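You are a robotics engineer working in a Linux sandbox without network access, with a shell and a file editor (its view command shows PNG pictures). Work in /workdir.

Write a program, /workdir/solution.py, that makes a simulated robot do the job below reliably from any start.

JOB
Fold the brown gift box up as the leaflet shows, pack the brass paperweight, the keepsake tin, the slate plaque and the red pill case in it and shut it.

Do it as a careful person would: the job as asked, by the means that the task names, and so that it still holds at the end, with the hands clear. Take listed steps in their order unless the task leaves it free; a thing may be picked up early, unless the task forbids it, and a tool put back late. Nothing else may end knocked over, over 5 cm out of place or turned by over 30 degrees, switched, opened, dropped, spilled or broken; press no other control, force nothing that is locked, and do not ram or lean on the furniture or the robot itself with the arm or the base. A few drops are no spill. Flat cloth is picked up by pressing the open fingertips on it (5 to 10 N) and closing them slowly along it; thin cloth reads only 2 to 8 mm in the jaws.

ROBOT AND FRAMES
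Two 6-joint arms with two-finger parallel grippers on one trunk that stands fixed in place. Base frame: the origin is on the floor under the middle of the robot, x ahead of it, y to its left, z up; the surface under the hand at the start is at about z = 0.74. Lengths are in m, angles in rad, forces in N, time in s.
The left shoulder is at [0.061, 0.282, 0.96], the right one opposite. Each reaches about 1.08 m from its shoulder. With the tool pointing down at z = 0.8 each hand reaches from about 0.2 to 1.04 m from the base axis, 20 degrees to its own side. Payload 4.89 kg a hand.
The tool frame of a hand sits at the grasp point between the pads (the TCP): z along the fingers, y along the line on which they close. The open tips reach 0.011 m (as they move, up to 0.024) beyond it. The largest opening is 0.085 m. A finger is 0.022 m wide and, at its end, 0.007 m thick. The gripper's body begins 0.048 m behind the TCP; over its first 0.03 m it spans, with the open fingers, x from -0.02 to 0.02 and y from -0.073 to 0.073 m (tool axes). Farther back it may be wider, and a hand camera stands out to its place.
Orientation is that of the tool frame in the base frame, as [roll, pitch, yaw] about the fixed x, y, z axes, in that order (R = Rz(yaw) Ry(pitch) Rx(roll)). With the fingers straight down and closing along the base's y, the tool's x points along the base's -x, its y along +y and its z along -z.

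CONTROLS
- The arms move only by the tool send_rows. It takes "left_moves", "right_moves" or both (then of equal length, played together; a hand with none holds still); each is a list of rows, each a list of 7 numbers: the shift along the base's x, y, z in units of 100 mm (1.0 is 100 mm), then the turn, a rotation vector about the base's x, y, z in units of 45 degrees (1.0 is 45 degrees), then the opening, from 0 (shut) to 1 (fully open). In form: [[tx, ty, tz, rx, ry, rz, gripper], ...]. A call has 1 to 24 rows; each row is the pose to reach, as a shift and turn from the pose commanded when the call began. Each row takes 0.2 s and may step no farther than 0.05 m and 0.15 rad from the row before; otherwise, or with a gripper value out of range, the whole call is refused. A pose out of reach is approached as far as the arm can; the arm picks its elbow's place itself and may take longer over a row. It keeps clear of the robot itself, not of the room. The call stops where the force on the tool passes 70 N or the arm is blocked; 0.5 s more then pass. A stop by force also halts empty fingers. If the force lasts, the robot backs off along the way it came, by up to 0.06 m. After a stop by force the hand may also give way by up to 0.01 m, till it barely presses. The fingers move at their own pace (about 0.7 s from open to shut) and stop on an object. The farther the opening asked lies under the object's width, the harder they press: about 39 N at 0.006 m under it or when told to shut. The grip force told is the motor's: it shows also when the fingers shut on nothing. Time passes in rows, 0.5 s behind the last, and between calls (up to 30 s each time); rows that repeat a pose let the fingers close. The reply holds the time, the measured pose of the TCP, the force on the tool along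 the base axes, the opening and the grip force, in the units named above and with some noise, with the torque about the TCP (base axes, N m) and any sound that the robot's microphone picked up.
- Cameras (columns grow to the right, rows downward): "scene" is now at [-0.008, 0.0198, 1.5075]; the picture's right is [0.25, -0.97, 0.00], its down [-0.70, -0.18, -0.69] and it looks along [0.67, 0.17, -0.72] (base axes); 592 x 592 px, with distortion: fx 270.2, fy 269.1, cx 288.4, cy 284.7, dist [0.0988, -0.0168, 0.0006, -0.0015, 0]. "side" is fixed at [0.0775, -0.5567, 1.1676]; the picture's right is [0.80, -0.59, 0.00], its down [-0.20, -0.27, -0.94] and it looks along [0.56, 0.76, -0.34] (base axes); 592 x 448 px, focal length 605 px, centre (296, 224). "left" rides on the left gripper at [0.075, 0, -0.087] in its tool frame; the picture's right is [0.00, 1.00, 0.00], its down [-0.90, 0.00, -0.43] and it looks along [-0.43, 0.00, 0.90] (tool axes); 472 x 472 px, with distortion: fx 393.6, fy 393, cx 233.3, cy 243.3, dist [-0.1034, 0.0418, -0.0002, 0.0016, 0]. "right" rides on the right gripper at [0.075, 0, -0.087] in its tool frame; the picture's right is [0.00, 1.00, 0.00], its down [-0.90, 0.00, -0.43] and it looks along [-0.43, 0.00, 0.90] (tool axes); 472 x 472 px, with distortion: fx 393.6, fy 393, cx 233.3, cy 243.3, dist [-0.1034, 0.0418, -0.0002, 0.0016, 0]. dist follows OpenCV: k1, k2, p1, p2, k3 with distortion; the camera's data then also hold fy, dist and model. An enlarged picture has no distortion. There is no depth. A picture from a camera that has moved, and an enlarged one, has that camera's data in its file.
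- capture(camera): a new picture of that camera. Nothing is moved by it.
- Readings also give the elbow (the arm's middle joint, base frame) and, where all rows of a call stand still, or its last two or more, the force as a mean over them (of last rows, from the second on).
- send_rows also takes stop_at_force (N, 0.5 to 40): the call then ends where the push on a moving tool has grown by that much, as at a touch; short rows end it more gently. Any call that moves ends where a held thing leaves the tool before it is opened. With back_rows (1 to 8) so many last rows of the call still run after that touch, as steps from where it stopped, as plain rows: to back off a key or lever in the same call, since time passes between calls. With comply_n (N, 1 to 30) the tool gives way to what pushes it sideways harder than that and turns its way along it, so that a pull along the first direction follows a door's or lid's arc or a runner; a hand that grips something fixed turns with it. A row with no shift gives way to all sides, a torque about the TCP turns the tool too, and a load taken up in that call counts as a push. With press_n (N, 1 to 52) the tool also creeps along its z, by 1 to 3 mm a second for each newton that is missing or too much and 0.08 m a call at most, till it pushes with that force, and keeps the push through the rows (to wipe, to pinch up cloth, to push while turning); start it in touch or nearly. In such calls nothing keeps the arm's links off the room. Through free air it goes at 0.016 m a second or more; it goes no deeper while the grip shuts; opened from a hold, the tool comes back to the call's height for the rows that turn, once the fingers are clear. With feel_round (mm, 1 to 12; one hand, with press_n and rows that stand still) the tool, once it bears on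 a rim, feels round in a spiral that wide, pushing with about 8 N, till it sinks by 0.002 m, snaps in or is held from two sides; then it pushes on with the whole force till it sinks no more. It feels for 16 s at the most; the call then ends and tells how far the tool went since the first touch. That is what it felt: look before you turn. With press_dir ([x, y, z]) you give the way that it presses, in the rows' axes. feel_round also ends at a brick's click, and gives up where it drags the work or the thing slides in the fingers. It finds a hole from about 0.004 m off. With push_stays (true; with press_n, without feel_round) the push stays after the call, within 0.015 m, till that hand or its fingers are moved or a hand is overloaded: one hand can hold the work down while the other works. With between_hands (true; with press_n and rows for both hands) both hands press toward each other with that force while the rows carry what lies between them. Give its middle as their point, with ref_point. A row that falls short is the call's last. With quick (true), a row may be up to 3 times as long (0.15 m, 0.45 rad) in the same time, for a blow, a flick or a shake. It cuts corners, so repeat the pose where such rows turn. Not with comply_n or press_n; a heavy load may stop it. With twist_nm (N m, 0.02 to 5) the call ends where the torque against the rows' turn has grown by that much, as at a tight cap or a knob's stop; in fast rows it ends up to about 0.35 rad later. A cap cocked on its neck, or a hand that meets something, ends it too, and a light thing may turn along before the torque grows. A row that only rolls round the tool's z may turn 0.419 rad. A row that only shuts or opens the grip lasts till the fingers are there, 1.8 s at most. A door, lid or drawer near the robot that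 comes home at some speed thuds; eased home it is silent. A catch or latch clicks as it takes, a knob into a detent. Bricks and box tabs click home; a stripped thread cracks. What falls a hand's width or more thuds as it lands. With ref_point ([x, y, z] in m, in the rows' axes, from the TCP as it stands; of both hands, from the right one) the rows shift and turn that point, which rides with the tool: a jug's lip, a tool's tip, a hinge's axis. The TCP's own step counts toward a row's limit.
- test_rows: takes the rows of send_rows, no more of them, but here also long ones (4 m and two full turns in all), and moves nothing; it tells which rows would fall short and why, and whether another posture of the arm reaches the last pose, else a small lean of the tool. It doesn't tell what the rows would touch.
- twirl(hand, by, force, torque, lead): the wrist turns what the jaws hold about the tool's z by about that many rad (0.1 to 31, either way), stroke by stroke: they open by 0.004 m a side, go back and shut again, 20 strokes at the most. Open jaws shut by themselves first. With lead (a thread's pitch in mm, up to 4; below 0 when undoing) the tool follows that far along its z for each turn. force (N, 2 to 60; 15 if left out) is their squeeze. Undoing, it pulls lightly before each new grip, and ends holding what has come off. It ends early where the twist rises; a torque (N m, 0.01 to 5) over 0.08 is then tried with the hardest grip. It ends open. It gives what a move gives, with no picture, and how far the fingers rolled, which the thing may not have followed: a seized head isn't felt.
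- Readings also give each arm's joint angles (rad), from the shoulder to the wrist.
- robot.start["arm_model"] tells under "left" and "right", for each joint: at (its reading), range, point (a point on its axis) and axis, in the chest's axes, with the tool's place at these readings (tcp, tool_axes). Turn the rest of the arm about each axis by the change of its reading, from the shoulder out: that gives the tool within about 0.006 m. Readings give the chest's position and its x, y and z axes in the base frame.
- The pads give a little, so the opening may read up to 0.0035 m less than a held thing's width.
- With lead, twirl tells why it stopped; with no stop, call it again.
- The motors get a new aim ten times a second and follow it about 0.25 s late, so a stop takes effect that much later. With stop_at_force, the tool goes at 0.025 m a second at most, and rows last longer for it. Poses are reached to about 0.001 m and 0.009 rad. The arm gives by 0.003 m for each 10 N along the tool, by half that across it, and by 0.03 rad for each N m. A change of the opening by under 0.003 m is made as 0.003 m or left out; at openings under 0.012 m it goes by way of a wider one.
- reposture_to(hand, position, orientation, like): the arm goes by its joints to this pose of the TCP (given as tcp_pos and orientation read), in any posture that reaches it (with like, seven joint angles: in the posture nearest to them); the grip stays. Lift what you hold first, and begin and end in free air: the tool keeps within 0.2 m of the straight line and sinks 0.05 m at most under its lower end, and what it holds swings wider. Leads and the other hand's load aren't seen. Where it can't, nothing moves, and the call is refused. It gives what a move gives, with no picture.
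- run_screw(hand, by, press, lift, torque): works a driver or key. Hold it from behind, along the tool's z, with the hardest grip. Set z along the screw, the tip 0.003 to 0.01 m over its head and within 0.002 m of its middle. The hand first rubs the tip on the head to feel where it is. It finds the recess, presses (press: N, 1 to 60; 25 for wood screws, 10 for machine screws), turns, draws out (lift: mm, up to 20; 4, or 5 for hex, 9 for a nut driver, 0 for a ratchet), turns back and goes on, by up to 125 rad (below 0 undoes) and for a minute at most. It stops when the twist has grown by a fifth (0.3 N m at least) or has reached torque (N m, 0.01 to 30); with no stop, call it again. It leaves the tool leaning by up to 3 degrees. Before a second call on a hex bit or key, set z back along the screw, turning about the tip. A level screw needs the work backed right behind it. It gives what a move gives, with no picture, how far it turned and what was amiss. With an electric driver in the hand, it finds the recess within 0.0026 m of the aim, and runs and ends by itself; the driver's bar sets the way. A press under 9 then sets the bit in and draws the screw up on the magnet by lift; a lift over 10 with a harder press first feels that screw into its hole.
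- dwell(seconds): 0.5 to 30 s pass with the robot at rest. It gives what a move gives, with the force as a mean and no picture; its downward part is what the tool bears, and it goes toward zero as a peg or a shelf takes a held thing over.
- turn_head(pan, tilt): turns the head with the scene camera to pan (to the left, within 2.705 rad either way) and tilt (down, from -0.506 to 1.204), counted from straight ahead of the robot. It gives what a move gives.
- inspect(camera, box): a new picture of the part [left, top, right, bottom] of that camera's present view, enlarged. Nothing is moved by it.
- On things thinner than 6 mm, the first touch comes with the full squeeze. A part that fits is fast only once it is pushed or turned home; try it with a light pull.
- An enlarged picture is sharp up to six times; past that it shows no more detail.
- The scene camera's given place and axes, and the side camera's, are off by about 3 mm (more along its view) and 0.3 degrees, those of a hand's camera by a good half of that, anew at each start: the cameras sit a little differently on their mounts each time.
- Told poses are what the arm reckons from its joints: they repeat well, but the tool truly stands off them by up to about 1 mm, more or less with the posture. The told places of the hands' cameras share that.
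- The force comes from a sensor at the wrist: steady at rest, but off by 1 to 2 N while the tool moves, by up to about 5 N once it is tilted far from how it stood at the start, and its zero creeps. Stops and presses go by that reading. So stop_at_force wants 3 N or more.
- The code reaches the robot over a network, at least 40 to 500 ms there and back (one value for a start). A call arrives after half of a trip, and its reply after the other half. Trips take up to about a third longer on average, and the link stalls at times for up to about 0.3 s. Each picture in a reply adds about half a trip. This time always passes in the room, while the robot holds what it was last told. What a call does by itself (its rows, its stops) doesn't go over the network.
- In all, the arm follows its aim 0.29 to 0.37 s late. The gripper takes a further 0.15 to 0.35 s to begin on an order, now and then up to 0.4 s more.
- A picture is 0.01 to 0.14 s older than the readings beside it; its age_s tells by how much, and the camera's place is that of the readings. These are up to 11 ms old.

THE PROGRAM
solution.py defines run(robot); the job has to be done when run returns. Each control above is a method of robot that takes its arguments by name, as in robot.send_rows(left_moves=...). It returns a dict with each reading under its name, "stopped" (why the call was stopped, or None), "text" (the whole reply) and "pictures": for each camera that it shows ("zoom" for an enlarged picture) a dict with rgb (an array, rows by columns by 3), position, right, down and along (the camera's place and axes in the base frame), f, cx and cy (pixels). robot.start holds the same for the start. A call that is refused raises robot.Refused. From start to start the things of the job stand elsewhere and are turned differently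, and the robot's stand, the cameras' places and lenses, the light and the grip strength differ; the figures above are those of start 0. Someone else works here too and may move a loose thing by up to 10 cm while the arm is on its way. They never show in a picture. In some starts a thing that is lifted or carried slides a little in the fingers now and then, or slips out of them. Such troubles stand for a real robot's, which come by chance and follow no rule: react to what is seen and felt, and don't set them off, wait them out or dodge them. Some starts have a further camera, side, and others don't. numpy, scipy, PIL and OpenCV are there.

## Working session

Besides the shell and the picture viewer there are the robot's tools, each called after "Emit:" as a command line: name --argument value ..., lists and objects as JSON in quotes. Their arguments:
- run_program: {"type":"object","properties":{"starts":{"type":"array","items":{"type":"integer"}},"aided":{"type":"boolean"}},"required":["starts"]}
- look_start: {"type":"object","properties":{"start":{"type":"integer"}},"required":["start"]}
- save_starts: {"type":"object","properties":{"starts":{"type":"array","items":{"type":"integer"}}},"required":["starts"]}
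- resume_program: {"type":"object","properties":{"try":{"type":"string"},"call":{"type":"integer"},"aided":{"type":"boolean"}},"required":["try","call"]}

Start 0 reads:
clock: 0.0
left_tcp_pos: [0.5591, 0.2886, 0.9818]
left_orientation: [3.141, 0.0, 3.142]
left_ft_force: [0.0, 0.0, 0.0]
left_torque: [0.0, 0.0, 0.0]
left_opening: 0.0851
left_finger_force: 0.0
left_joint angles: [-0.005, 0.094, 0.0, 1.894, 1.988, 1.571, -0.005]
left_elbow: [0.1002, 0.413, 1.383]
right_tcp_pos: [0.6321, -0.2046, 1.0752]
right_orientation: [3.141, 0.0, -3.141]
right_ft_force: [0.0, 0.0, 0.0]
right_torque: [0.0, 0.0, 0.0]
right_opening: 0.0851
right_finger_force: 0.1
right_joint angles: [0.14, 0.258, 0.0, 1.45, 1.709, 1.571, 0.14]
right_elbow: [0.1661, -0.3979, 1.371]
chest position: [0.0001, -0.0001, 0.9601]
chest axes: [[1.0, 0.0, 0.0], [0.0, 1.0, 0.0], [0.0, 0.0, 1.0]]
head pan, tilt: [0.248, 0.805]
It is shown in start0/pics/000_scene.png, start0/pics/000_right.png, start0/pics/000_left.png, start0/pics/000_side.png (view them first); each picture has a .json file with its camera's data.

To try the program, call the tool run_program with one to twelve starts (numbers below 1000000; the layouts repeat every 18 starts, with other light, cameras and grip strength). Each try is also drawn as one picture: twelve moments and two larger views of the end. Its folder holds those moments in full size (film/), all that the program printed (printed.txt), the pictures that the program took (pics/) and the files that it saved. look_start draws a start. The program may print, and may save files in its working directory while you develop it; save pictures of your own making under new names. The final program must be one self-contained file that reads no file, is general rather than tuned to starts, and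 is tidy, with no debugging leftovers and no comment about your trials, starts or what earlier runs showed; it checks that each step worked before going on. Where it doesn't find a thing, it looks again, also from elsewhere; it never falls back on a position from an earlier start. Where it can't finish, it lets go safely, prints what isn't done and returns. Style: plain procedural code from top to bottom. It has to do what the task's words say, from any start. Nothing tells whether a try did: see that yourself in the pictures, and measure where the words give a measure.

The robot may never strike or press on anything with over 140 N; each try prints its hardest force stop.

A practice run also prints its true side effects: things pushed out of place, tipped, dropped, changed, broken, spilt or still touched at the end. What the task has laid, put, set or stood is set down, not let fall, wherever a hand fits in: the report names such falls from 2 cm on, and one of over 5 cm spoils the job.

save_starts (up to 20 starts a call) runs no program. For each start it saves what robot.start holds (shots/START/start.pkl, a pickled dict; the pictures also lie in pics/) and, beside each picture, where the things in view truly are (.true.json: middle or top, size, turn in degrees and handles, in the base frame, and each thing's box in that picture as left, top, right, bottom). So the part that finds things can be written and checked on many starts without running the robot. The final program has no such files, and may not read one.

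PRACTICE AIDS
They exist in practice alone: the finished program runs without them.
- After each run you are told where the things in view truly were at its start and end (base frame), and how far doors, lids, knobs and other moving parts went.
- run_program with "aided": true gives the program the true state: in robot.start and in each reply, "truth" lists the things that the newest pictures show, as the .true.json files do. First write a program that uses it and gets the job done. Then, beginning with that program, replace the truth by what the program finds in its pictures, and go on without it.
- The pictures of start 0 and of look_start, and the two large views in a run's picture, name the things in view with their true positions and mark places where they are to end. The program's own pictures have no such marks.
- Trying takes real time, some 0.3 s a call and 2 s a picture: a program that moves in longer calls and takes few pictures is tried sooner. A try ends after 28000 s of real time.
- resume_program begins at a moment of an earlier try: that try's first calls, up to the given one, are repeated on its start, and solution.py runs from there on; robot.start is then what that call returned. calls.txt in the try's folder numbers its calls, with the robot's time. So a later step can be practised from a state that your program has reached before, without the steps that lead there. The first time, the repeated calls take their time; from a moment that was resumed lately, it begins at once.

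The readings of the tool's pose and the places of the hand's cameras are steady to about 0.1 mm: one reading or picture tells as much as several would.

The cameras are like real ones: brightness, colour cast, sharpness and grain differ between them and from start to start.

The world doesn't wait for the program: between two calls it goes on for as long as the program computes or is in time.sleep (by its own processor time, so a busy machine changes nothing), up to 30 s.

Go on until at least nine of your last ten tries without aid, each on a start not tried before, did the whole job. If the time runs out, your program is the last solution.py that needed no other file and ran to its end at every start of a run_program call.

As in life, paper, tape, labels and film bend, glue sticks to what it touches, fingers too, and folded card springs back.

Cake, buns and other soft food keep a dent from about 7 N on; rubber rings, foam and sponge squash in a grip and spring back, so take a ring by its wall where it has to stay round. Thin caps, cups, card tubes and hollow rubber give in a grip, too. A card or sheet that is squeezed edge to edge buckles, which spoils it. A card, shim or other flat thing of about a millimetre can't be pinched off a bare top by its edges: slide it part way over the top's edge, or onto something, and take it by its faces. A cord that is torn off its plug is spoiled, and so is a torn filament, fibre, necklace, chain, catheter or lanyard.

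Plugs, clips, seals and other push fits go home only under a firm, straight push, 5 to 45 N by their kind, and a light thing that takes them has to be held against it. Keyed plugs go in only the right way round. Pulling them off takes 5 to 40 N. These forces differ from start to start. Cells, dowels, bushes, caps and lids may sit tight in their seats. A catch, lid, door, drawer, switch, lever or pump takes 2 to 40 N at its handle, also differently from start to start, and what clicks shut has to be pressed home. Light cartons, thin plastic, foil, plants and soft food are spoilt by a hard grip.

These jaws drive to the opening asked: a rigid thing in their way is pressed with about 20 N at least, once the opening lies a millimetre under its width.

```bash
cd /workdir; ls -laR . | head -50; cat start0/pics/*.json; nproc; free -g; python3 -c "import numpy, scipy, cv2, PIL; print(numpy.__version__, scipy.__version__, cv2.__version__, PIL.__version__)"
```

```text
.:
total 16
drwxr-xr-x  4 agent agent 4096 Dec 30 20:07 .
drwxr-xr-x 22 root  root  4096 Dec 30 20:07 ..
drwxr-xr-x  2 agent agent 4096 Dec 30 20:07 pics
drwxr-xr-x  3 agent agent 4096 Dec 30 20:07 start0

./pics:
total 8
drwxr-xr-x 2 agent agent 4096 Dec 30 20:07 .
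drwxr-xr-x 4 agent agent 4096 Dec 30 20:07 ..

./start0:
total 12
drwxr-xr-x 3 agent agent 4096 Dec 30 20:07 .
drwxr-xr-x 4 agent agent 4096 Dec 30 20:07 ..
drwxr-xr-x 2 agent agent 4096 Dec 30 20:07 pics

./start0/pics:
total 1492
drwxr-xr-x 2 agent agent   4096 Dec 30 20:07 .
drwxr-xr-x 3 agent agent   4096 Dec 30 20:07 ..
-rw-r--r-- 1 agent agent    276 Jan  1  1970 000_left.json
-rw-r--r-- 1 agent agent 268826 Jan  1  1970 000_left.png
-rw-r--r-- 1 agent agent    276 Jan  1  1970 000_right.json
-rw-r--r-- 1 agent agent 317551 Jan  1  1970 000_right.png
-rw-r--r-- 1 agent agent    276 Jan  1  1970 000_scene.json
-rw-r--r-- 1 agent agent 485537 Jan  1  1970 000_scene.png
-rw-r--r-- 1 agent agent    199 Jan  1  1970 000_side.json
-rw-r--r-- 1 agent agent 423264 Jan  1  1970 000_side.png
{"position": [0.4849, 0.2893, 1.0683], "right": [-0.0011, 1.0, -0.0008], "down": [0.9026, 0.0014, 0.4306], "along": [0.4306, -0.0003, -0.9026], "f": 393.6, "cx": 233.3, "cy": 243.3, "fy": 393.0, "dist": [-0.1034, 0.0418, -0.0002, 0.0016, 0], "model": "radial", "age_s": 0.043}{"position": [0.5569, -0.204, 1.1621], "right": [-0.0003, 1.0, -0.0003], "down": [0.9021, 0.0004, 0.4315], "along": [0.4315, -0.0001, -0.9021], "f": 393.6, "cx": 233.3, "cy": 243.3, "fy": 393.0, "dist": [-0.1034, 0.0418, -0.0002, 0.0016, 0], "model": "radial", "age_s": 0.031}{"position": [-0.008, 0.0198, 1.5075], "right": [0.2458, -0.9693, 0.0], "down": [-0.6986, -0.1771, -0.6933], "along": [0.672, 0.1704, -0.7207], "f": 270.2, "cx": 288.4, "cy": 284.7, "fy": 269.1, "dist": [0.0988, -0.0168, 0.0006, -0.0015, 0], "model": "radial", "age_s": 0.039}{"position": [0.0775, -0.5567, 1.1676], "right": [0.8042, -0.5944, 0.0], "down": [-0.2019, -0.2731, -0.9406], "along": [0.5591, 0.7564, -0.3396], "f": 605.4, "cx": 296.0, "cy":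 224.0, "age_s": 0.024}2
               total        used        free      shared  buff/cache   available
Mem:               3           0           3           0           0           3
Swap:              0           0           0
2.3.5 1.16.1 4.12.0 12.3.0
```

View /workdir/start0/pics/000_scene.png

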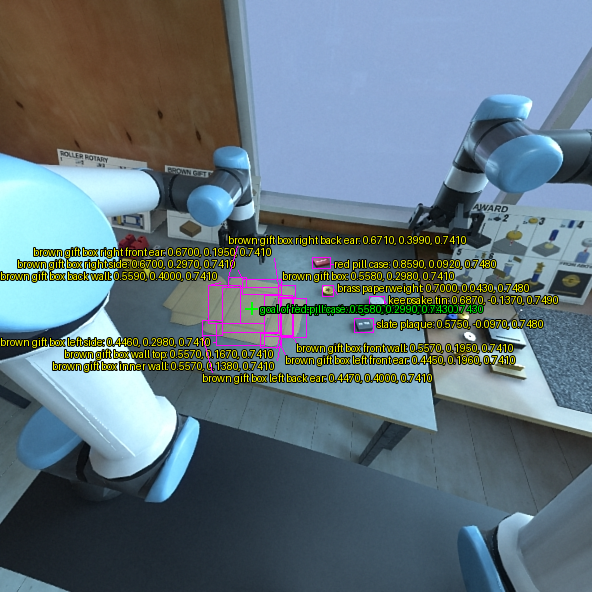

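View /workdir/start0/pics/000_right.png

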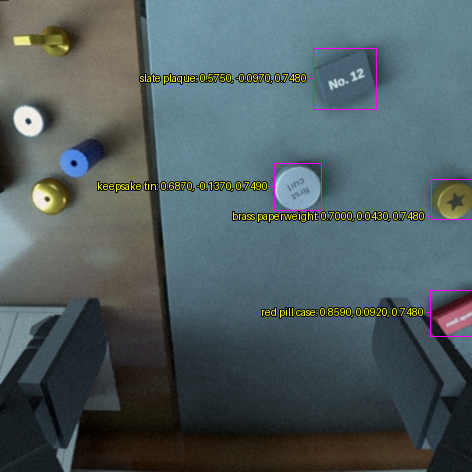

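View /workdir/start0/pics/000_left.png

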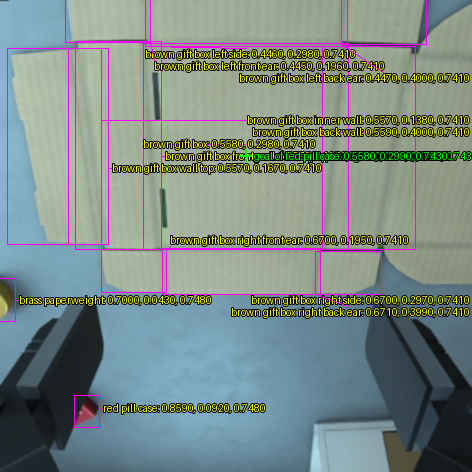

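View /workdir/start0/pics/000_side.png

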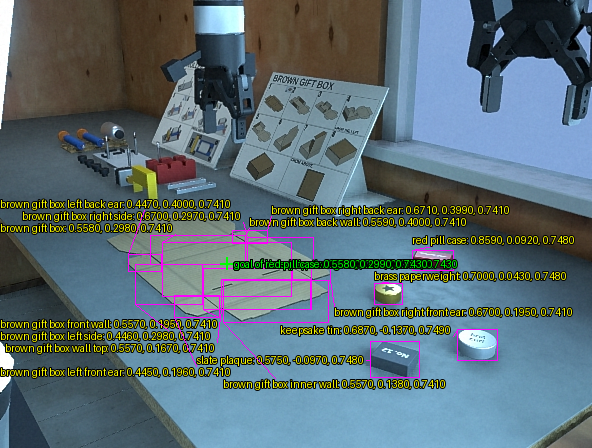

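Emit:
save_starts --starts '[0,1,2,3,4,5,6,7,8,9,10,11,12,13,14,15,16,17]'

```text
shots/0: start.pkl, pics/000_scene.true.json, pics/000_right.true.json, pics/000_left.true.json, pics/000_side.true.json
shots/1: start.pkl, pics/000_scene.true.json, pics/000_right.true.json, pics/000_left.true.json, pics/000_side.true.json
shots/2: start.pkl, pics/000_scene.true.json, pics/000_right.true.json, pics/000_left.true.json, pics/000_side.true.json
shots/3: start.pkl, pics/000_scene.true.json, pics/000_right.true.json, pics/000_left.true.json, pics/000_side.true.json
shots/4: start.pkl, pics/000_scene.true.json, pics/000_right.true.json, pics/000_left.true.json, pics/000_side.true.json
shots/5: start.pkl, pics/000_scene.true.json, pics/000_right.true.json, pics/000_left.true.json, pics/000_side.true.json
shots/6: start.pkl, pics/000_scene.true.json, pics/000_right.true.json, pics/000_left.true.json, pics/000_side.true.json
shots/7: start.pkl, pics/000_scene.true.json, pics/000_right.true.json, pics/000_left.true.json, pics/000_side.true.json
shots/8: start.pkl, pics/000_scene.true.json, pics/000_right.true.json, pics/000_left.true.json, pics/000_side.true.json
shots/9: start.pkl, pics/000_scene.true.json, pics/000_right.true.json, pics/000_left.true.json, pics/000_side.true.json
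shots/10: start.pkl, pics/000_scene.true.json, pics/000_right.true.json, pics/000_left.true.json, pics/000_side.true.json
shots/11: start.pkl, pics/000_scene.true.json, pics/000_right.true.json, pics/000_left.true.json, pics/000_side.true.json
shots/12: start.pkl, pics/000_scene.true.json, pics/000_right.true.json, pics/000_left.true.json, pics/000_side.true.json
shots/13: start.pkl, pics/000_scene.true.json, pics/000_right.true.json, pics/000_left.true.json, pics/000_side.true.json
shots/14: start.pkl, pics/000_scene.true.json, pics/000_right.true.json, pics/000_left.true.json, pics/000_side.true.json
shots/15: start.pkl, pics/000_scene.true.json, pics/000_right.true.json, pics/000_left.true.json, pics/000_side.true.json
shots/16: start.pkl, pics/000_scene.true.json, pics/000_right.true.json, pics/000_left.true.json, pics/000_side.true.json
shots/17: start.pkl, pics/000_scene.true.json, pics/000_right.true.json, pics/000_left.true.json, pics/000_side.true.json
```

```bash
cd /workdir; ls shots/0 shots/0/pics; cat shots/0/pics/000_scene.true.json; echo; python3 -c "
import pickle
d=pickle.load(open('shots/0/start.pkl','rb'))
for k,v in d.items():
    if k=='pictures':
        for c,p in v.items(): print(c,{a:(b if a!='rgb' else b.shape) for a,b in p.items()})
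    else: print(k,':',v)
"
```

```text
shots/0:
pics
start.pkl

shots/0/pics:
000_left.json
000_left.png
000_left.true.json
000_right.json
000_right.png
000_right.true.json
000_scene.json
000_scene.png
000_scene.true.json
000_side.json
000_side.png
000_side.true.json
{"time_s": 0.0, "things": [{"name": "brown gift box", "centre": [0.558, 0.298, 0.741], "size": [0.173, 0.153, 0.003], "yaw": 0.0, "tilt": 0, "foot_top_z": [0.74, 0.743], "box": [222, 287, 278, 332]}, {"name": "brass paperweight", "centre": [0.7, 0.043, 0.748], "size": [0.042, 0.042, 0.017], "yaw": -29.0, "tilt": 0, "foot_top_z": [0.74, 0.757], "box": [322, 285, 333, 296]}, {"name": "brown gift box inside", "top": [0.558, 0.299, 0.743], "size": [0.146, 0.116], "yaw": 0.0}, {"name": "keepsake tin", "centre": [0.687, -0.137, 0.749], "size": [0.05, 0.05, 0.018], "yaw": -60.0, "tilt": 0, "foot_top_z": [0.74, 0.758], "box": [369, 296, 384, 309]}, {"name": "slate plaque", "centre": [0.575, -0.097, 0.748], "size": [0.05, 0.04, 0.017], "yaw": 113.0, "tilt": 0, "foot_top_z": [0.74, 0.757], "box": [354, 318, 373, 332]}, {"name": "red pill case", "centre": [0.859, 0.092, 0.748], "size": [0.066, 0.04, 0.017], "yaw": -58.0, "tilt": 0, "foot_top_z": [0.74, 0.757], "box": [312, 257, 330, 268]}, {"name": "brown gift box front wall", "centre": [0.557, 0.195, 0.741], "moves": "turns", "axis": [-1.0, 0.01, 0.0], "pivot": [0.558, 0.221, 0.741], "now": -0.0, "shut_open": [90.0, 0.0], "box": [264, 295, 292, 336]}, {"name": "brown gift box back wall", "centre": [0.559, 0.4, 0.741], "moves": "turns", "axis": [1.0, -0.01, 0.0], "pivot": [0.559, 0.374, 0.741], "now": -0.0, "shut_open": [90.0, 0.0], "box": [208, 285, 240, 323]}, {"name": "brown gift box right side", "centre": [0.67, 0.297, 0.741], "moves": "turns", "axis": [-0.01, -1.0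, 0.0], "pivot": [0.645, 0.297, 0.741], "now": -0.0, "shut_open": [90.0, 0.0], "box": [242, 279, 281, 294]}, {"name": "brown gift box left side", "centre": [0.446, 0.298, 0.741], "moves": "turns", "axis": [0.01, 1.0, 0.0], "pivot": [0.472, 0.298, 0.741], "now": -0.0, "shut_open": [90.0, 0.0], "box": [216, 323, 264, 345]}, {"name": "brown gift box wall top", "centre": [0.557, 0.167, 0.741], "moves": "turns", "axis": [-1.0, 0.01, 0.0], "pivot": [0.557, 0.17, 0.741], "now": -0.0, "shut_open": [90.0, 0.0], "box": [280, 298, 293, 335]}, {"name": "brown gift box right front ear", "centre": [0.67, 0.195, 0.741], "handles": [[0.665, 0.172, 0.741]], "moves": "turns", "axis": [-1.0, 0.01, 0.0], "pivot": [0.67, 0.224, 0.741], "now": -0.0, "shut_open": [90.0, 0.0], "box": [278, 285, 295, 297]}, {"name": "brown gift box left front ear", "centre": [0.445, 0.196, 0.741], "handles": [[0.456, 0.173, 0.741]], "moves": "turns", "axis": [-1.0, 0.01, 0.0], "pivot": [0.445, 0.225, 0.741], "now": -0.0, "shut_open": [90.0, 0.0], "box": [260, 333, 281, 347]}, {"name": "brown gift box inner wall", "centre": [0.557, 0.138, 0.741], "handles": [[0.557, 0.121, 0.741]], "moves": "turns", "axis": [-1.0, 0.01, 0.0], "pivot": [0.557, 0.163, 0.741], "now": -0.0, "shut_open": [90.0, 0.0], "box": [281, 298, 306, 337]}, {"name": "brown gift box right back ear", "centre": [0.671, 0.399, 0.741], "handles": [[0.667, 0.421, 0.741]], "moves": "turns", "axis": [1.0, -0.01, 0.0], "pivot": [0.671, 0.37, 0.741], "now": 0.0, "shut_open": [90.0, 0.0], "box": [228, 277, 246, 287]}, {"name": "brown gift box left back ear", "centre": [0.447, 0.4, 0.741], "handles": [[0.457, 0.422, 0.741]], "moves": "turns", "axis": [1.0, -0.01, 0.0], "pivot": [0.446, 0.372, 0.741], "now": 0.0, "shut_open": [90.0, 0.0], "box": [202, 320, 222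, 335]}]}
stopped : None
text : clock: 0.0
left_tcp_pos: [0.5591, 0.2886, 0.9818]
left_orientation: [3.141, 0.0, 3.142]
left_ft_force: [0.0, 0.0, 0.0]
left_torque: [0.0, 0.0, 0.0]
left_opening: 0.0851
left_finger_force: 0.0
left_joint angles: [-0.005, 0.094, 0.0, 1.894, 1.988, 1.571, -0.005]
left_elbow: [0.1002, 0.413, 1.383]
right_tcp_pos: [0.6321, -0.2046, 1.0752]
right_orientation: [3.141, 0.0, -3.141]
right_ft_force: [0.0, 0.0, 0.0]
right_torque: [0.0, 0.0, 0.0]
right_opening: 0.0851
right_finger_force: 0.1
right_joint angles: [0.14, 0.258, 0.0, 1.45, 1.709, 1.571, 0.14]
right_elbow: [0.1661, -0.3979, 1.371]
chest position: [0.0001, -0.0001, 0.9601]
chest axes: [[1.0, 0.0, 0.0], [0.0, 1.0, 0.0], [0.0, 0.0, 1.0]]
head pan, tilt: [0.248, 0.805]
clock : 0.0
left_tcp_pos : [0.5591, 0.2886, 0.9818]
left_orientation : [3.141, 0.0, 3.142]
left_ft_force : [0.0, 0.0, 0.0]
left_torque : [0.0, 0.0, 0.0]
left_opening : 0.0851
left_finger_force : 0.0
left_joint angles : [-0.005, 0.094, 0.0, 1.894, 1.988, 1.571, -0.005]
left_elbow : [0.1002, 0.413, 1.383]
right_tcp_pos : [0.6321, -0.2046, 1.0752]
right_orientation : [3.141, 0.0, -3.141]
right_ft_force : [0.0, 0.0, 0.0]
right_torque : [0.0, 0.0, 0.0]
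right_opening : 0.0851
right_finger_force : 0.1
right_joint angles : [0.14, 0.258, 0.0, 1.45, 1.709, 1.571, 0.14]
right_elbow : [0.1661, -0.3979, 1.371]
chest position : [0.0001, -0.0001, 0.9601]
chest axes : [[1.0, 0.0, 0.0], [0.0, 1.0, 0.0], [0.0, 0.0, 1.0]]
head pan, tilt : [0.248, 0.805]
scene {'position': array([-0.008 ,  0.0198,  1.5075]), 'right': array([ 0.2458, -0.9693,  0.    ]), 'down': array([-0.6986, -0.1771, -0.6933]), 'along': array([ 0.672 ,  0.1704, -0.7207]), 'f': 270.2, 'cx': 288.4, 'cy': 284.7, 'fy': 269.1, 'dist': array([ 0.0988, -0.0168,  0.0006, -0.0015,  0.    ]), 'model': 'radial', 'age_s': 0.039, 'rgb': (592, 592, 3)}
right {'position': array([ 0.5569, -0.204 ,  1.1621]), 'right': array([-3.e-04,  1.e+00, -3.e-04]), 'down': array([9.021e-01, 4.000e-04, 4.315e-01]), 'along': array([ 4.315e-01, -1.000e-04, -9.021e-01]), 'f': 393.6, 'cx': 233.3, 'cy': 243.3, 'fy': 393.0, 'dist': array([-0.1034,  0.0418, -0.0002,  0.0016,  0.    ]), 'model': 'radial', 'age_s': 0.031, 'rgb': (472, 472, 3)}
left {'position': array([0.4849, 0.2893, 1.0683]), 'right': array([-1.1e-03,  1.0e+00, -8.0e-04]), 'down': array([0.9026, 0.0014, 0.4306]), 'along': array([ 4.306e-01, -3.000e-04, -9.026e-01]), 'f': 393.6, 'cx': 233.3, 'cy': 243.3, 'fy': 393.0, 'dist': array([-0.1034,  0.0418, -0.0002,  0.0016,  0.    ]), 'model': 'radial', 'age_s': 0.043, 'rgb': (472, 472, 3)}
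side {'position': array([ 0.0775, -0.5567,  1.1676]), 'right': array([ 0.8042, -0.5944,  0.    ]), 'down': array([-0.2019, -0.2731, -0.9406]), 'along': array([ 0.5591,  0.7564, -0.3396]), 'f': 605.4, 'cx': 296.0, 'cy': 224.0, 'age_s': 0.024, 'rgb': (448, 592, 3)}
arm_model : {'left': {'at': [-0.00593, 0.09512, 0.0, 1.89368, 1.9881, 1.5701, -0.00524], 'range': [[-2.96706, 2.96706], [-1.65806, 1.95477], [0.0, 0.0], [0.03491, 2.86234], [-1.15192, 4.76475], [-2.96706, 2.96706], [-3.05433, 3.05433]], 'point': [[0.06, 0.42, 0.0], [0.0608, 0.282, 0.0], [0.0608, 0.282, 0.0], [0.1004, 0.4132, 0.4231], [0.4586, 0.4154, 0.264], [0.4594, 0.2884, 0.264], [0.5593, 0.2889, 0.1639]], 'axis': [[0.0, 0.0, -1.0], [-0.006, 1.0, 0.0], [0.0, 0.0, 0.0], [-0.006, 1.0, 0.0], [0.006, -1.0, 0.0], [1.0, 0.006, -0.0007], [0.0007, 0.0006, 1.0]], 'slides': [False, False, False, False, False, False, False], 'tcp': [0.5592, 0.2888, 0.0218], 'tool_axes': [[-1.0, -0.0007, 0.0007], [-0.0007, 1.0, -0.0006], [-0.0007, -0.0006, -1.0]]}, 'right': {'at': [0.13945, 0.25779, 0.0, 1.45019, 1.70833, 1.5708, 0.13928], 'range': [[-2.96706, 2.96706], [-1.65806, 1.95477], [0.0, 0.0], [0.03491, 2.86234], [-1.15192, 4.76475], [-2.96706, 2.96706], [-3.05433, 3.05433]], 'point': [[0.06, -0.42, 0.0], [0.0408, -0.2833, 0.0], [0.0408, -0.2833, 0.0], [0.1663, -0.398, 0.411], [0.5509, -0.344, 0.3573], [0.5332, -0.2183, 0.3573], [0.6323, -0.2044, 0.2573]], 'axis': [[0.0, 0.0, 1.0], [-0.139, 0.9903, 0.0], [0.0, 0.0, 0.0], [-0.139, 0.9903, 0.0], [0.139, -0.9903, 0.0], [-0.9903, -0.139, -0.0002], [0.0002, 0.0, -1.0]], 'slides': [False, False, False, False, False, False, False], 'tcp': [0.6323, -0.2044, 0.1153], 'tool_axes': [[-1.0, -0.0002, -0.0002], [-0.0002, 1.0, 0.0], [0.0002, 0.0, -1.0]]}}
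```

```bash
cd /workdir; python3 -c "
import json,pickle,glob
for s in range(18):
    d=pickle.load(open(f'shots/{s}/start.pkl','rb'))
    T={}
    for f in glob.glob(f'shots/{s}/pics/*.true.json'):
        for t in json.load(open(f))['things']: T[t['name']]=t
    print('==',s,list(d['pictures']),d['left_tcp_pos'],d['right_tcp_pos'],d['head pan, tilt'],d['chest position'], d['left_orientation'],d['right_orientation'])
    for n,t in T.items():
        if 'moves' not in t: print('   ',n,t.get('centre',t.get('top')),t['size'],t['yaw'])
        elif 'inner' in n or 'lid' in n or 'flap' in n: print('   ',n,t['centre'],t['pivot'],t['axis'])
"
python3 -c "
from PIL import Image
im=Image.open('shots/0/pics/000_side.png').crop((220,60,400,210)).resize((1080,900),Image.LANCZOS); im.save('/tmp/a.png')
"
```

```text
== 0 ['scene', 'right', 'left', 'side'] [0.5591, 0.2886, 0.9818] [0.6321, -0.2046, 1.0752] [0.248, 0.805] [0.0001, -0.0001, 0.9601] [3.141, 0.0, 3.142] [3.141, 0.0, -3.141]
    brown gift box [0.558, 0.298, 0.741] [0.173, 0.153, 0.003] 0.0
    brass paperweight [0.7, 0.043, 0.748] [0.042, 0.042, 0.017] -29.0
    brown gift box inside [0.558, 0.299, 0.743] [0.146, 0.116] 0.0
    keepsake tin [0.687, -0.137, 0.749] [0.05, 0.05, 0.018] -60.0
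    slate plaque [0.575, -0.097, 0.748] [0.05, 0.04, 0.017] 113.0
    red pill case [0.859, 0.092, 0.748] [0.066, 0.04, 0.017] -58.0
    brown gift box inner wall [0.557, 0.138, 0.741] [0.557, 0.163, 0.741] [-1.0, 0.01, 0.0]
== 1 ['scene', 'right', 'left', 'side'] [0.6303, 0.3082, 1.0468] [0.5349, -0.2926, 1.0224] [0.059, 0.721] [0.0, -0.0001, 0.9601] [3.141, 0.0, -3.142] [3.142, 0.0, 3.142]
    brown gift box [0.608, 0.148, 0.741] [0.173, 0.153, 0.003] 113.0
    brass paperweight [0.668, -0.203, 0.748] [0.042, 0.042, 0.017] 177.0
    brown gift box inside [0.606, 0.147, 0.743] [0.146, 0.116] 113.0
    keepsake tin [0.557, -0.144, 0.749] [0.05, 0.05, 0.018] -170.0
    slate plaque [0.873, -0.203, 0.748] [0.05, 0.04, 0.017] -42.0
    red pill case [0.813, -0.005, 0.748] [0.066, 0.04, 0.017] -47.0
    gold star [0.538, -0.48, 0.77] [0.046, 0.028, 0.061] -90.0
    blue column [0.648, -0.46, 0.767] [0.027, 0.027, 0.055] -90.0
    brown gift box inner wall [0.754, 0.211, 0.741] [0.731, 0.201, 0.741] [0.4, -0.92, 0.0]
    silver collar [0.613, -0.52, 0.746] [0.033, 0.033, 0.012] -90.0
== 2 ['scene', 'right', 'left', 'side'] [0.6779, 0.1388, 0.9848] [0.5517, -0.338, 0.9793] [-0.051, 0.789] [0.0, 0.0002, 0.9601] [-3.141, 0.0, -3.14] [3.142, 0.0, 3.142]
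    brown gift box [0.534, 0.083, 0.741] [0.173, 0.153, 0.003] -95.0
    brass paperweight [0.603, -0.203, 0.748] [0.042, 0.042, 0.017] 76.0
    brown gift box inside [0.536, 0.082, 0.743] [0.146, 0.116] -95.0
    keepsake tin [0.497, -0.188, 0.749] [0.05, 0.05, 0.018] -98.0
    slate plaque [0.695, -0.197, 0.748] [0.05, 0.04, 0.017] -159.0
    red pill case [0.77, -0.308, 0.748] [0.066, 0.04, 0.017] -66.0
    brown gift box left lid wing [0.744, 0.167, 0.741] [0.739, 0.148, 0.741] [1.0, -0.08, 0.0]
    brown gift box lid [0.732, 0.066, 0.741] [0.661, 0.072, 0.741] [-0.08, -1.0, 0.0]
    blue column [0.598, -0.51, 0.767] [0.027, 0.027, 0.055] -90.0
    brown gift box lid flap [0.825, 0.059, 0.741] [0.804, 0.061, 0.741] [-0.08, -1.0, 0.0]
    gold star [0.488, -0.53, 0.77] [0.046, 0.028, 0.061] -90.0
    brown gift box right lid wing [0.727, -0.035, 0.741] [0.726, -0.015, 0.741] [-1.0, 0.08, 0.0]
== 3 ['scene', 'right', 'left', 'side'] [0.6501, 0.3592, 1.0403] [0.6176, -0.2991, 1.0367] [-0.052, 0.962] [-0.0001, -0.0002, 0.96] [3.142, 0.0, -3.142] [3.141, -0.002, -3.141]
    brown gift box [0.671, 0.169, 0.741] [0.173, 0.153, 0.003] 116.0
    brass paperweight [0.793, -0.126, 0.748] [0.042, 0.042, 0.017] 146.0
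    brown gift box inside [0.67, 0.169, 0.743] [0.146, 0.116] 116.0
    keepsake tin [0.837, -0.003, 0.749] [0.05, 0.05, 0.018] 65.0
    slate plaque [0.697, -0.046, 0.748] [0.05, 0.04, 0.017] 5.0
    red pill case [0.668, -0.135, 0.748] [0.066, 0.04, 0.017] 134.0
    blue column [0.598, -0.36, 0.767] [0.027, 0.027, 0.055] -90.0
    wide foot ring [0.648, -0.415, 0.747] [0.042, 0.042, 0.014] -90.0
    gold star [0.488, -0.38, 0.77] [0.046, 0.028, 0.061] -90.0
    silver collar [0.563, -0.42, 0.746] [0.033, 0.033, 0.012] -90.0
    award plinth [0.6, -0.515, 0.798] [0.09, 0.084, 0.115] -90.0
== 4 ['scene', 'right', 'left', 'side'] [0.5308, 0.1808, 1.0512] [0.507, -0.2393, 1.0364] [-0.058, 0.911] [-0.0001, -0.0, 0.9601] [3.141, 0.0, -3.142] [-3.141, 0.0, 3.142]
    brown gift box [0.645, 0.179, 0.741] [0.173, 0.153, 0.003] 1.0
    brass paperweight [0.843, -0.082, 0.748] [0.042, 0.042, 0.017] 97.0
    brown gift box inside [0.645, 0.181, 0.743] [0.146, 0.116] 1.0
    keepsake tin [0.502, 0.002, 0.749] [0.05, 0.05, 0.018] -24.0
    slate plaque [0.726, -0.11, 0.748] [0.05, 0.04, 0.017] -36.0
    red pill case [0.7, -0.221, 0.748] [0.066, 0.04, 0.017] 68.0
    blue column [0.598, -0.46, 0.767] [0.027, 0.027, 0.055] -90.0
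    gold star [0.488, -0.48, 0.77] [0.046, 0.028, 0.061] -90.0
    brown gift box left lid wing [0.54, 0.38, 0.741] [0.56, 0.377, 0.741] [-0.02, 1.0, 0.0]
    brown gift box inner wall [0.648, 0.019, 0.741] [0.648, 0.045, 0.741] [-1.0, -0.02, 0.0]
== 5 ['scene', 'right', 'left', 'side'] [0.6836, 0.231, 1.0197] [0.6485, -0.3144, 1.06] [0.028, 1.03] [0.0001, 0.0, 0.9599] [3.142, 0.0, -3.14] [-3.142, 0.002, 3.141]
    brown gift box [0.594, 0.166, 0.741] [0.173, 0.153, 0.003] 110.0
    brass paperweight [0.632, -0.057, 0.748] [0.042, 0.042, 0.017] 108.0
    brown gift box inside [0.593, 0.165, 0.743] [0.146, 0.116] 110.0
    keepsake tin [0.715, -0.048, 0.749] [0.05, 0.05, 0.018] -144.0
    slate plaque [0.542, -0.07, 0.748] [0.05, 0.04, 0.017] -64.0
    red pill case [0.723, -0.151, 0.748] [0.066, 0.04, 0.017] -179.0
    brown gift box inner wall [0.744, 0.22, 0.741] [0.721, 0.212, 0.741] [0.34, -0.94, 0.0]
    blue column [0.548, -0.46, 0.767] [0.027, 0.027, 0.055] -90.0
== 6 ['scene', 'right', 'left', 'side'] [0.5443, 0.1338, 1.073] [0.5577, -0.2575, 1.0798] [0.014, 0.901] [-0.0001, -0.0001, 0.9601] [-3.142, 0.0, -3.141] [-3.141, 0.0, 3.142]
    brown gift box [0.656, 0.187, 0.741] [0.173, 0.153, 0.003] 12.0
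    brass paperweight [0.608, -0.09, 0.748] [0.042, 0.042, 0.017] -16.0
    brown gift box inside [0.656, 0.188, 0.743] [0.146, 0.116] 12.0
    keepsake tin [0.499, -0.091, 0.749] [0.05, 0.05, 0.018] -38.0
    slate plaque [0.564, -0.179, 0.748] [0.05, 0.04, 0.017] 74.0
    red pill case [0.736, -0.256, 0.748] [0.066, 0.04, 0.017] -38.0
    blue column [0.598, -0.46, 0.767] [0.027, 0.027, 0.055] -90.0
    brown gift box inner wall [0.69, 0.031, 0.741] [0.685, 0.055, 0.741] [-0.98, -0.21, 0.0]
    gold star [0.488, -0.48, 0.77] [0.046, 0.028, 0.061] -90.0
    brown gift box left lid wing [0.514, 0.363, 0.741] [0.534, 0.364, 0.741] [-0.21, 0.98, 0.0]
== 7 ['scene', 'right', 'left', 'side'] [0.6342, 0.1934, 1.0199] [0.5716, -0.2673, 1.0231] [-0.145, 0.939] [0.0001, 0.0, 0.9599] [-3.141, 0.0, 3.142] [3.141, -0.002, 3.14]
    brown gift box [0.525, 0.14, 0.741] [0.173, 0.153, 0.003] 96.0
    brass paperweight [0.77, -0.162, 0.748] [0.042, 0.042, 0.017] -132.0
    brown gift box inside [0.523, 0.14, 0.743] [0.146, 0.116] 96.0
    keepsake tin [0.471, -0.173, 0.749] [0.05, 0.05, 0.018] -65.0
    slate plaque [0.552, -0.158, 0.748] [0.05, 0.04, 0.017] -92.0
    red pill case [0.676, -0.092, 0.748] [0.066, 0.04, 0.017] 101.0
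    brown gift box inner wall [0.683, 0.157, 0.741] [0.658, 0.154, 0.741] [0.11, -0.99, 0.0]
    blue column [0.548, -0.46, 0.767] [0.027, 0.027, 0.055] -90.0
== 8 ['scene', 'right', 'left', 'side'] [0.5394, 0.1528, 1.0243] [0.4998, -0.253, 1.0664] [-0.03, 0.709] [0.0001, 0.0001, 0.9602] [3.142, 0.002, 3.142] [3.14, -0.003, -3.14]
    brown gift box [0.667, 0.101, 0.741] [0.173, 0.153, 0.003] 102.0
    brass paperweight [0.746, -0.282, 0.748] [0.042, 0.042, 0.017] -160.0
    brown gift box inside [0.665, 0.1, 0.743] [0.146, 0.116] 102.0
    keepsake tin [0.709, -0.199, 0.749] [0.05, 0.05, 0.018] -119.0
    slate plaque [0.841, -0.053, 0.748] [0.05, 0.04, 0.017] 3.0
    red pill case [0.517, -0.178, 0.748] [0.066, 0.04, 0.017] -81.0
    brown gift box right lid wing [0.448, 0.158, 0.741] [0.455, 0.14, 0.741] [0.98, 0.21, 0.0]
    brown gift box lid [0.472, 0.059, 0.741] [0.542, 0.074, 0.741] [-0.21, 0.98, 0.0]
    brown gift box lid flap [0.382, 0.04, 0.741] [0.402, 0.045, 0.741] [-0.21, 0.98, 0.0]
    brown gift box left lid wing [0.49, -0.041, 0.741] [0.489, -0.021, 0.741] [-0.98, -0.21, 0.0]
== 9 ['scene', 'right', 'left', 'side'] [0.5665, 0.2502, 0.9847] [0.5183, -0.2119, 1.081] [-0.099, 0.712] [0.0002, 0.0, 0.9602] [-3.141, 0.0, 3.141] [-3.14, 0.0, -3.14]
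    brown gift box [0.552, 0.216, 0.741] [0.173, 0.153, 0.003] 7.0
    brass paperweight [0.733, -0.003, 0.748] [0.042, 0.042, 0.017] -144.0
    brown gift box inside [0.552, 0.218, 0.743] [0.146, 0.116] 7.0
    keepsake tin [0.593, -0.099, 0.749] [0.05, 0.05, 0.018] 108.0
    slate plaque [0.594, -0.221, 0.748] [0.05, 0.04, 0.017] 30.0
    red pill case [0.759, -0.108, 0.748] [0.066, 0.04, 0.017] 26.0
    brown gift box lid [0.529, 0.414, 0.741] [0.538, 0.343, 0.741] [0.99, 0.12, 0.0]
== 10 ['scene', 'right', 'left', 'side'] [0.5878, 0.0792, 1.0712] [0.6014, -0.351, 1.0086] [-0.017, 0.93] [0.0002, 0.0001, 0.9599] [-3.141, 0.0, -3.141] [-3.141, 0.002, -3.139]
    brown gift box [0.588, 0.115, 0.741] [0.173, 0.153, 0.003] 41.0
    brass paperweight [0.538, -0.118, 0.748] [0.042, 0.042, 0.017] 59.0
    brown gift box inside [0.587, 0.116, 0.743] [0.146, 0.116] 41.0
    keepsake tin [0.67, -0.291, 0.749] [0.05, 0.05, 0.018] 58.0
    slate plaque [0.656, -0.206, 0.748] [0.05, 0.04, 0.017] -173.0
    red pill case [0.481, -0.285, 0.748] [0.066, 0.04, 0.017] -95.0
    blue column [0.548, -0.51, 0.767] [0.027, 0.027, 0.055] -90.0
    wide foot ring [0.598, -0.565, 0.747] [0.042, 0.042, 0.014] -90.0
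    gold star [0.438, -0.53, 0.77] [0.046, 0.028, 0.061] -90.0
    silver collar [0.513, -0.57, 0.746] [0.033, 0.033, 0.012] -90.0
    brown gift box inner wall [0.692, -0.006, 0.741] [0.676, 0.013, 0.741] [-0.76, -0.66, 0.0]
== 11 ['scene', 'right', 'left', 'side'] [0.6617, 0.3397, 1.072] [0.5361, -0.1638, 1.0511] [0.162, 0.983] [0.0001, 0.0001, 0.9599] [-3.141, 0.0, 3.142] [3.141, 0.0, -3.142]
    brown gift box [0.597, 0.229, 0.741] [0.173, 0.153, 0.003] 0.0
    brass paperweight [0.488, -0.027, 0.748] [0.042, 0.042, 0.017] 24.0
    brown gift box inside [0.597, 0.231, 0.743] [0.146, 0.116] 0.0
    keepsake tin [0.834, -0.032, 0.749] [0.05, 0.05, 0.018] 36.0
    slate plaque [0.748, 0.023, 0.748] [0.05, 0.04, 0.017] 46.0
    red pill case [0.743, -0.161, 0.748] [0.066, 0.04, 0.017] -147.0
    brown gift box right lid wing [0.699, 0.431, 0.741] [0.68, 0.428, 0.741] [0.0, -1.0, 0.0]
    brown gift box lid [0.598, 0.428, 0.741] [0.597, 0.357, 0.741] [1.0, 0.0, 0.0]
    blue column [0.598, -0.36, 0.767] [0.027, 0.027, 0.055] -90.0
    box leaflet [0.868, 0.507, 0.873] [0.42, 0.193, 0.265] -87.0
    gold star [0.488, -0.38, 0.77] [0.046, 0.028, 0.061] -90.0
    brown gift box left lid wing [0.496, 0.432, 0.741] [0.516, 0.429, 0.741] [0.0, 1.0, 0.0]
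== 12 ['scene', 'right', 'left', 'side'] [0.5959, 0.2894, 1.0032] [0.6889, -0.2213, 1.0079] [-0.065, 0.96] [-0.0001, -0.0, 0.96] [3.142, 0.0, -3.141] [-3.141, 0.002, -3.14]
    brown gift box [0.53, 0.162, 0.741] [0.173, 0.153, 0.003] 91.0
    brass paperweight [0.534, -0.017, 0.748] [0.042, 0.042, 0.017] 153.0
    brown gift box inside [0.528, 0.162, 0.743] [0.146, 0.116] 91.0
    keepsake tin [0.71, -0.155, 0.749] [0.05, 0.05, 0.018] 45.0
    slate plaque [0.819, 0.012, 0.748] [0.05, 0.04, 0.017] 62.0
    red pill case [0.603, -0.027, 0.748] [0.066, 0.04, 0.017] -87.0
    blue column [0.598, -0.36, 0.767] [0.027, 0.027, 0.055] -90.0
    brown gift box inner wall [0.689, 0.166, 0.741] [0.664, 0.165, 0.741] [0.02, -1.0, 0.0]
    wide foot ring [0.648, -0.415, 0.747] [0.042, 0.042, 0.014] -90.0
    silver collar [0.563, -0.42, 0.746] [0.033, 0.033, 0.012] -90.0
== 13 ['scene', 'right', 'left', 'side'] [0.5551, 0.3, 1.0061] [0.6818, -0.2898, 0.9882] [0.028, 0.934] [-0.0001, 0.0001, 0.96] [3.141, -0.002, 3.142] [-3.141, 0.0, -3.14]
    brown gift box [0.673, 0.218, 0.741] [0.173, 0.153, 0.003] 54.0
    brass paperweight [0.749, -0.178, 0.748] [0.042, 0.042, 0.017] 12.0
    brown gift box inside [0.672, 0.219, 0.743] [0.146, 0.116] 54.0
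    keepsake tin [0.716, -0.019, 0.749] [0.05, 0.05, 0.018] -2.0
    slate plaque [0.637, -0.086, 0.748] [0.05, 0.04, 0.017] -125.0
    red pill case [0.531, 0.049, 0.748] [0.066, 0.04, 0.017] -154.0
    blue column [0.598, -0.41, 0.767] [0.027, 0.027, 0.055] -90.0
    brown gift box lid [0.512, 0.335, 0.741] [0.57, 0.293, 0.741] [0.59, 0.81, 0.0]
    brown gift box left lid wing [0.449, 0.255, 0.741] [0.463, 0.269, 0.741] [-0.81, 0.59, 0.0]
    brown gift box right lid wing [0.569, 0.419, 0.741] [0.56, 0.402, 0.741] [0.81, -0.59, 0.0]
    wide foot ring [0.648, -0.465, 0.747] [0.042, 0.042, 0.014] -90.0
    brown gift box lid flap [0.437, 0.39, 0.741] [0.454, 0.377, 0.741] [0.59, 0.81, 0.0]
== 14 ['scene', 'right', 'left', 'side'] [0.5922, 0.2309, 1.0542] [0.5016, -0.2502, 1.0811] [-0.093, 0.855] [0.0, -0.0001, 0.9601] [3.141, 0.0, -3.141] [-3.141, 0.0, -3.141]
    brown gift box [0.596, 0.161, 0.741] [0.173, 0.153, 0.003] 163.0
    brass paperweight [0.7, -0.066, 0.748] [0.042, 0.042, 0.017] 115.0
    brown gift box inside [0.595, 0.159, 0.743] [0.146, 0.116] 163.0
    keepsake tin [0.786, -0.135, 0.749] [0.05, 0.05, 0.018] 34.0
    slate plaque [0.79, -0.053, 0.748] [0.05, 0.04, 0.017] -102.0
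    red pill case [0.625, -0.28, 0.748] [0.066, 0.04, 0.017] -117.0
    brown gift box inner wall [0.643, 0.313, 0.741] [0.636, 0.289, 0.741] [0.95, -0.3, 0.0]
    brown gift box lid flap [0.508, -0.117, 0.741] [0.514, -0.097, 0.741] [-0.95, 0.3, 0.0]
== 15 ['scene', 'right', 'left', 'side'] [0.5918, 0.2895, 1.0259] [0.5376, -0.2723, 1.0065] [-0.058, 0.796] [-0.0, 0.0002, 0.9602] [3.142, 0.0, -3.14] [3.141, -0.002, -3.142]
    brown gift box [0.757, 0.189, 0.741] [0.173, 0.153, 0.003] 89.0
    brass paperweight [0.671, -0.042, 0.748] [0.042, 0.042, 0.017] -58.0
    brown gift box inside [0.755, 0.189, 0.743] [0.146, 0.116] 89.0
    keepsake tin [0.632, -0.212, 0.749] [0.05, 0.05, 0.018] 30.0
    slate plaque [0.85, -0.046, 0.748] [0.05, 0.04, 0.017] 81.0
    red pill case [0.733, -0.113, 0.748] [0.066, 0.04, 0.017] 5.0
    blue column [0.598, -0.41, 0.767] [0.027, 0.027, 0.055] -90.0
    brown gift box right lid wing [0.556, 0.293, 0.741] [0.558, 0.273, 0.741] [1.0, -0.01, 0.0]
    gold star [0.488, -0.43, 0.77] [0.046, 0.028, 0.061] -90.0
    brown gift box lid [0.558, 0.191, 0.741] [0.629, 0.19, 0.741] [0.01, 1.0, 0.0]
    brown gift box lid flap [0.465, 0.192, 0.741] [0.486, 0.192, 0.741] [0.01, 1.0, 0.0]
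    silver collar [0.563, -0.47, 0.746] [0.033, 0.033, 0.012] -90.0
    wide foot ring [0.648, -0.465, 0.747] [0.042, 0.042, 0.014] -90.0
== 16 ['scene', 'right', 'left', 'side'] [0.6658, 0.4518, 1.0324] [0.6671, -0.1869, 1.0122] [0.169, 0.805] [0.0001, 0.0001, 0.9599] [-3.14, 0.0, -3.141] [-3.142, 0.0, 3.141]
    brown gift box [0.503, 0.222, 0.741] [0.173, 0.153, 0.003] 9.0
    brass paperweight [0.704, -0.061, 0.748] [0.042, 0.042, 0.017] 73.0
    brown gift box inside [0.503, 0.224, 0.743] [0.146, 0.116] 9.0
    keepsake tin [0.472, -0.029, 0.749] [0.05, 0.05, 0.018] 177.0
    slate plaque [0.734, 0.01, 0.748] [0.05, 0.04, 0.017] 77.0
    red pill case [0.615, -0.031, 0.748] [0.066, 0.04, 0.017] -141.0
    brown gift box right lid wing [0.57, 0.438, 0.741] [0.552, 0.432, 0.741] [0.16, -0.99, 0.0]
    blue column [0.548, -0.36, 0.767] [0.027, 0.027, 0.055] -90.0
    box leaflet [0.877, 0.603, 0.873] [0.42, 0.193, 0.265] -89.0
    brown gift box lid [0.471, 0.419, 0.741] [0.482, 0.348, 0.741] [0.99, 0.16, 0.0]
    wide foot ring [0.598, -0.415, 0.747] [0.042, 0.042, 0.014] -90.0
    brown gift box lid flap [0.456, 0.51, 0.741] [0.459, 0.489, 0.741] [0.99, 0.16, 0.0]
    silver collar [0.513, -0.42, 0.746] [0.033, 0.033, 0.012] -90.0
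== 17 ['scene', 'right', 'left', 'side'] [0.5902, 0.1977, 1.0571] [0.6137, -0.2871, 1.0315] [-0.024, 0.728] [0.0, 0.0, 0.96] [-3.142, 0.0, -3.142] [-3.141, 0.0, 3.142]
    brown gift box [0.542, 0.176, 0.741] [0.173, 0.153, 0.003] -112.0
    brass paperweight [0.613, -0.031, 0.748] [0.042, 0.042, 0.017] -14.0
    brown gift box inside [0.543, 0.175, 0.743] [0.146, 0.116] -112.0
    keepsake tin [0.603, -0.154, 0.749] [0.05, 0.05, 0.018] 35.0
    slate plaque [0.725, -0.058, 0.748] [0.05, 0.04, 0.017] -93.0
    red pill case [0.852, -0.202, 0.748] [0.066, 0.04, 0.017] 106.0
    blue column [0.648, -0.46, 0.767] [0.027, 0.027, 0.055] -90.0
    gold star [0.538, -0.48, 0.77] [0.046, 0.028, 0.061] -90.0
    brown gift box lid [0.727, 0.101, 0.741] [0.66, 0.128, 0.741] [-0.37, -0.93, 0.0]
```

View /tmp/a.png

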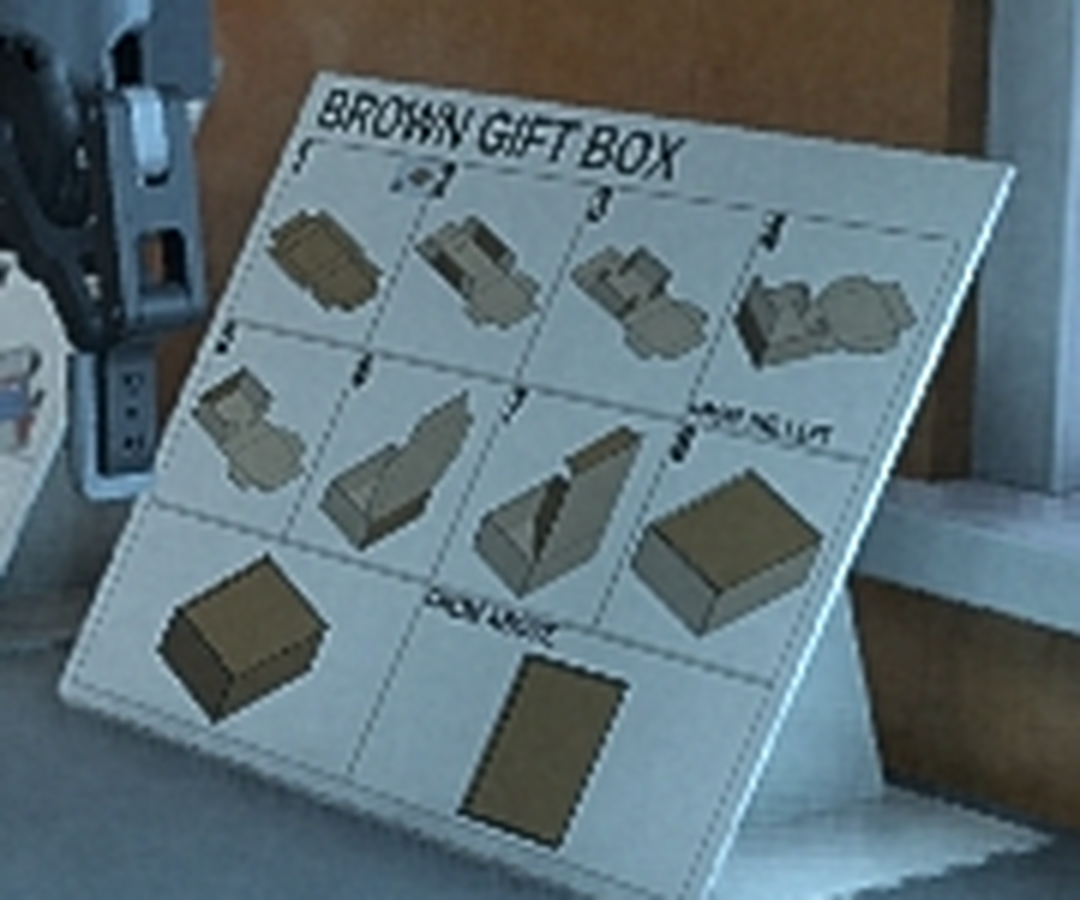

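```bash
cd /workdir; cat > solution.py <<'EOF'
import numpy as np, json
from PIL import Image
def run(robot):
    print(json.dumps(robot.start.get('truth')))
    r=robot.inspect(camera='side',box=[220,60,400,210])
    print(r['text']); print({k:(v if k!='rgb' else v.shape) for k,v in r['pictures']['zoom'].items()})
    for b in ([245,80,335,160],[310,85,400,165],[225,120,315,200]):
        robot.inspect(camera='side',box=b)
    robot.inspect(camera='side',box=[100,200,350,330])
    r=robot.send_rows(left_moves=[[0,0,0.4*i,0,0,0,1] for i in range(1,5)])
    print(r['text'], list(r['pictures']))
    r=robot.capture(camera='left')
    print(r['text'])
    print([m for m in dir(robot) if not m.startswith('_')])
EOF
```

```text
(no output)
```

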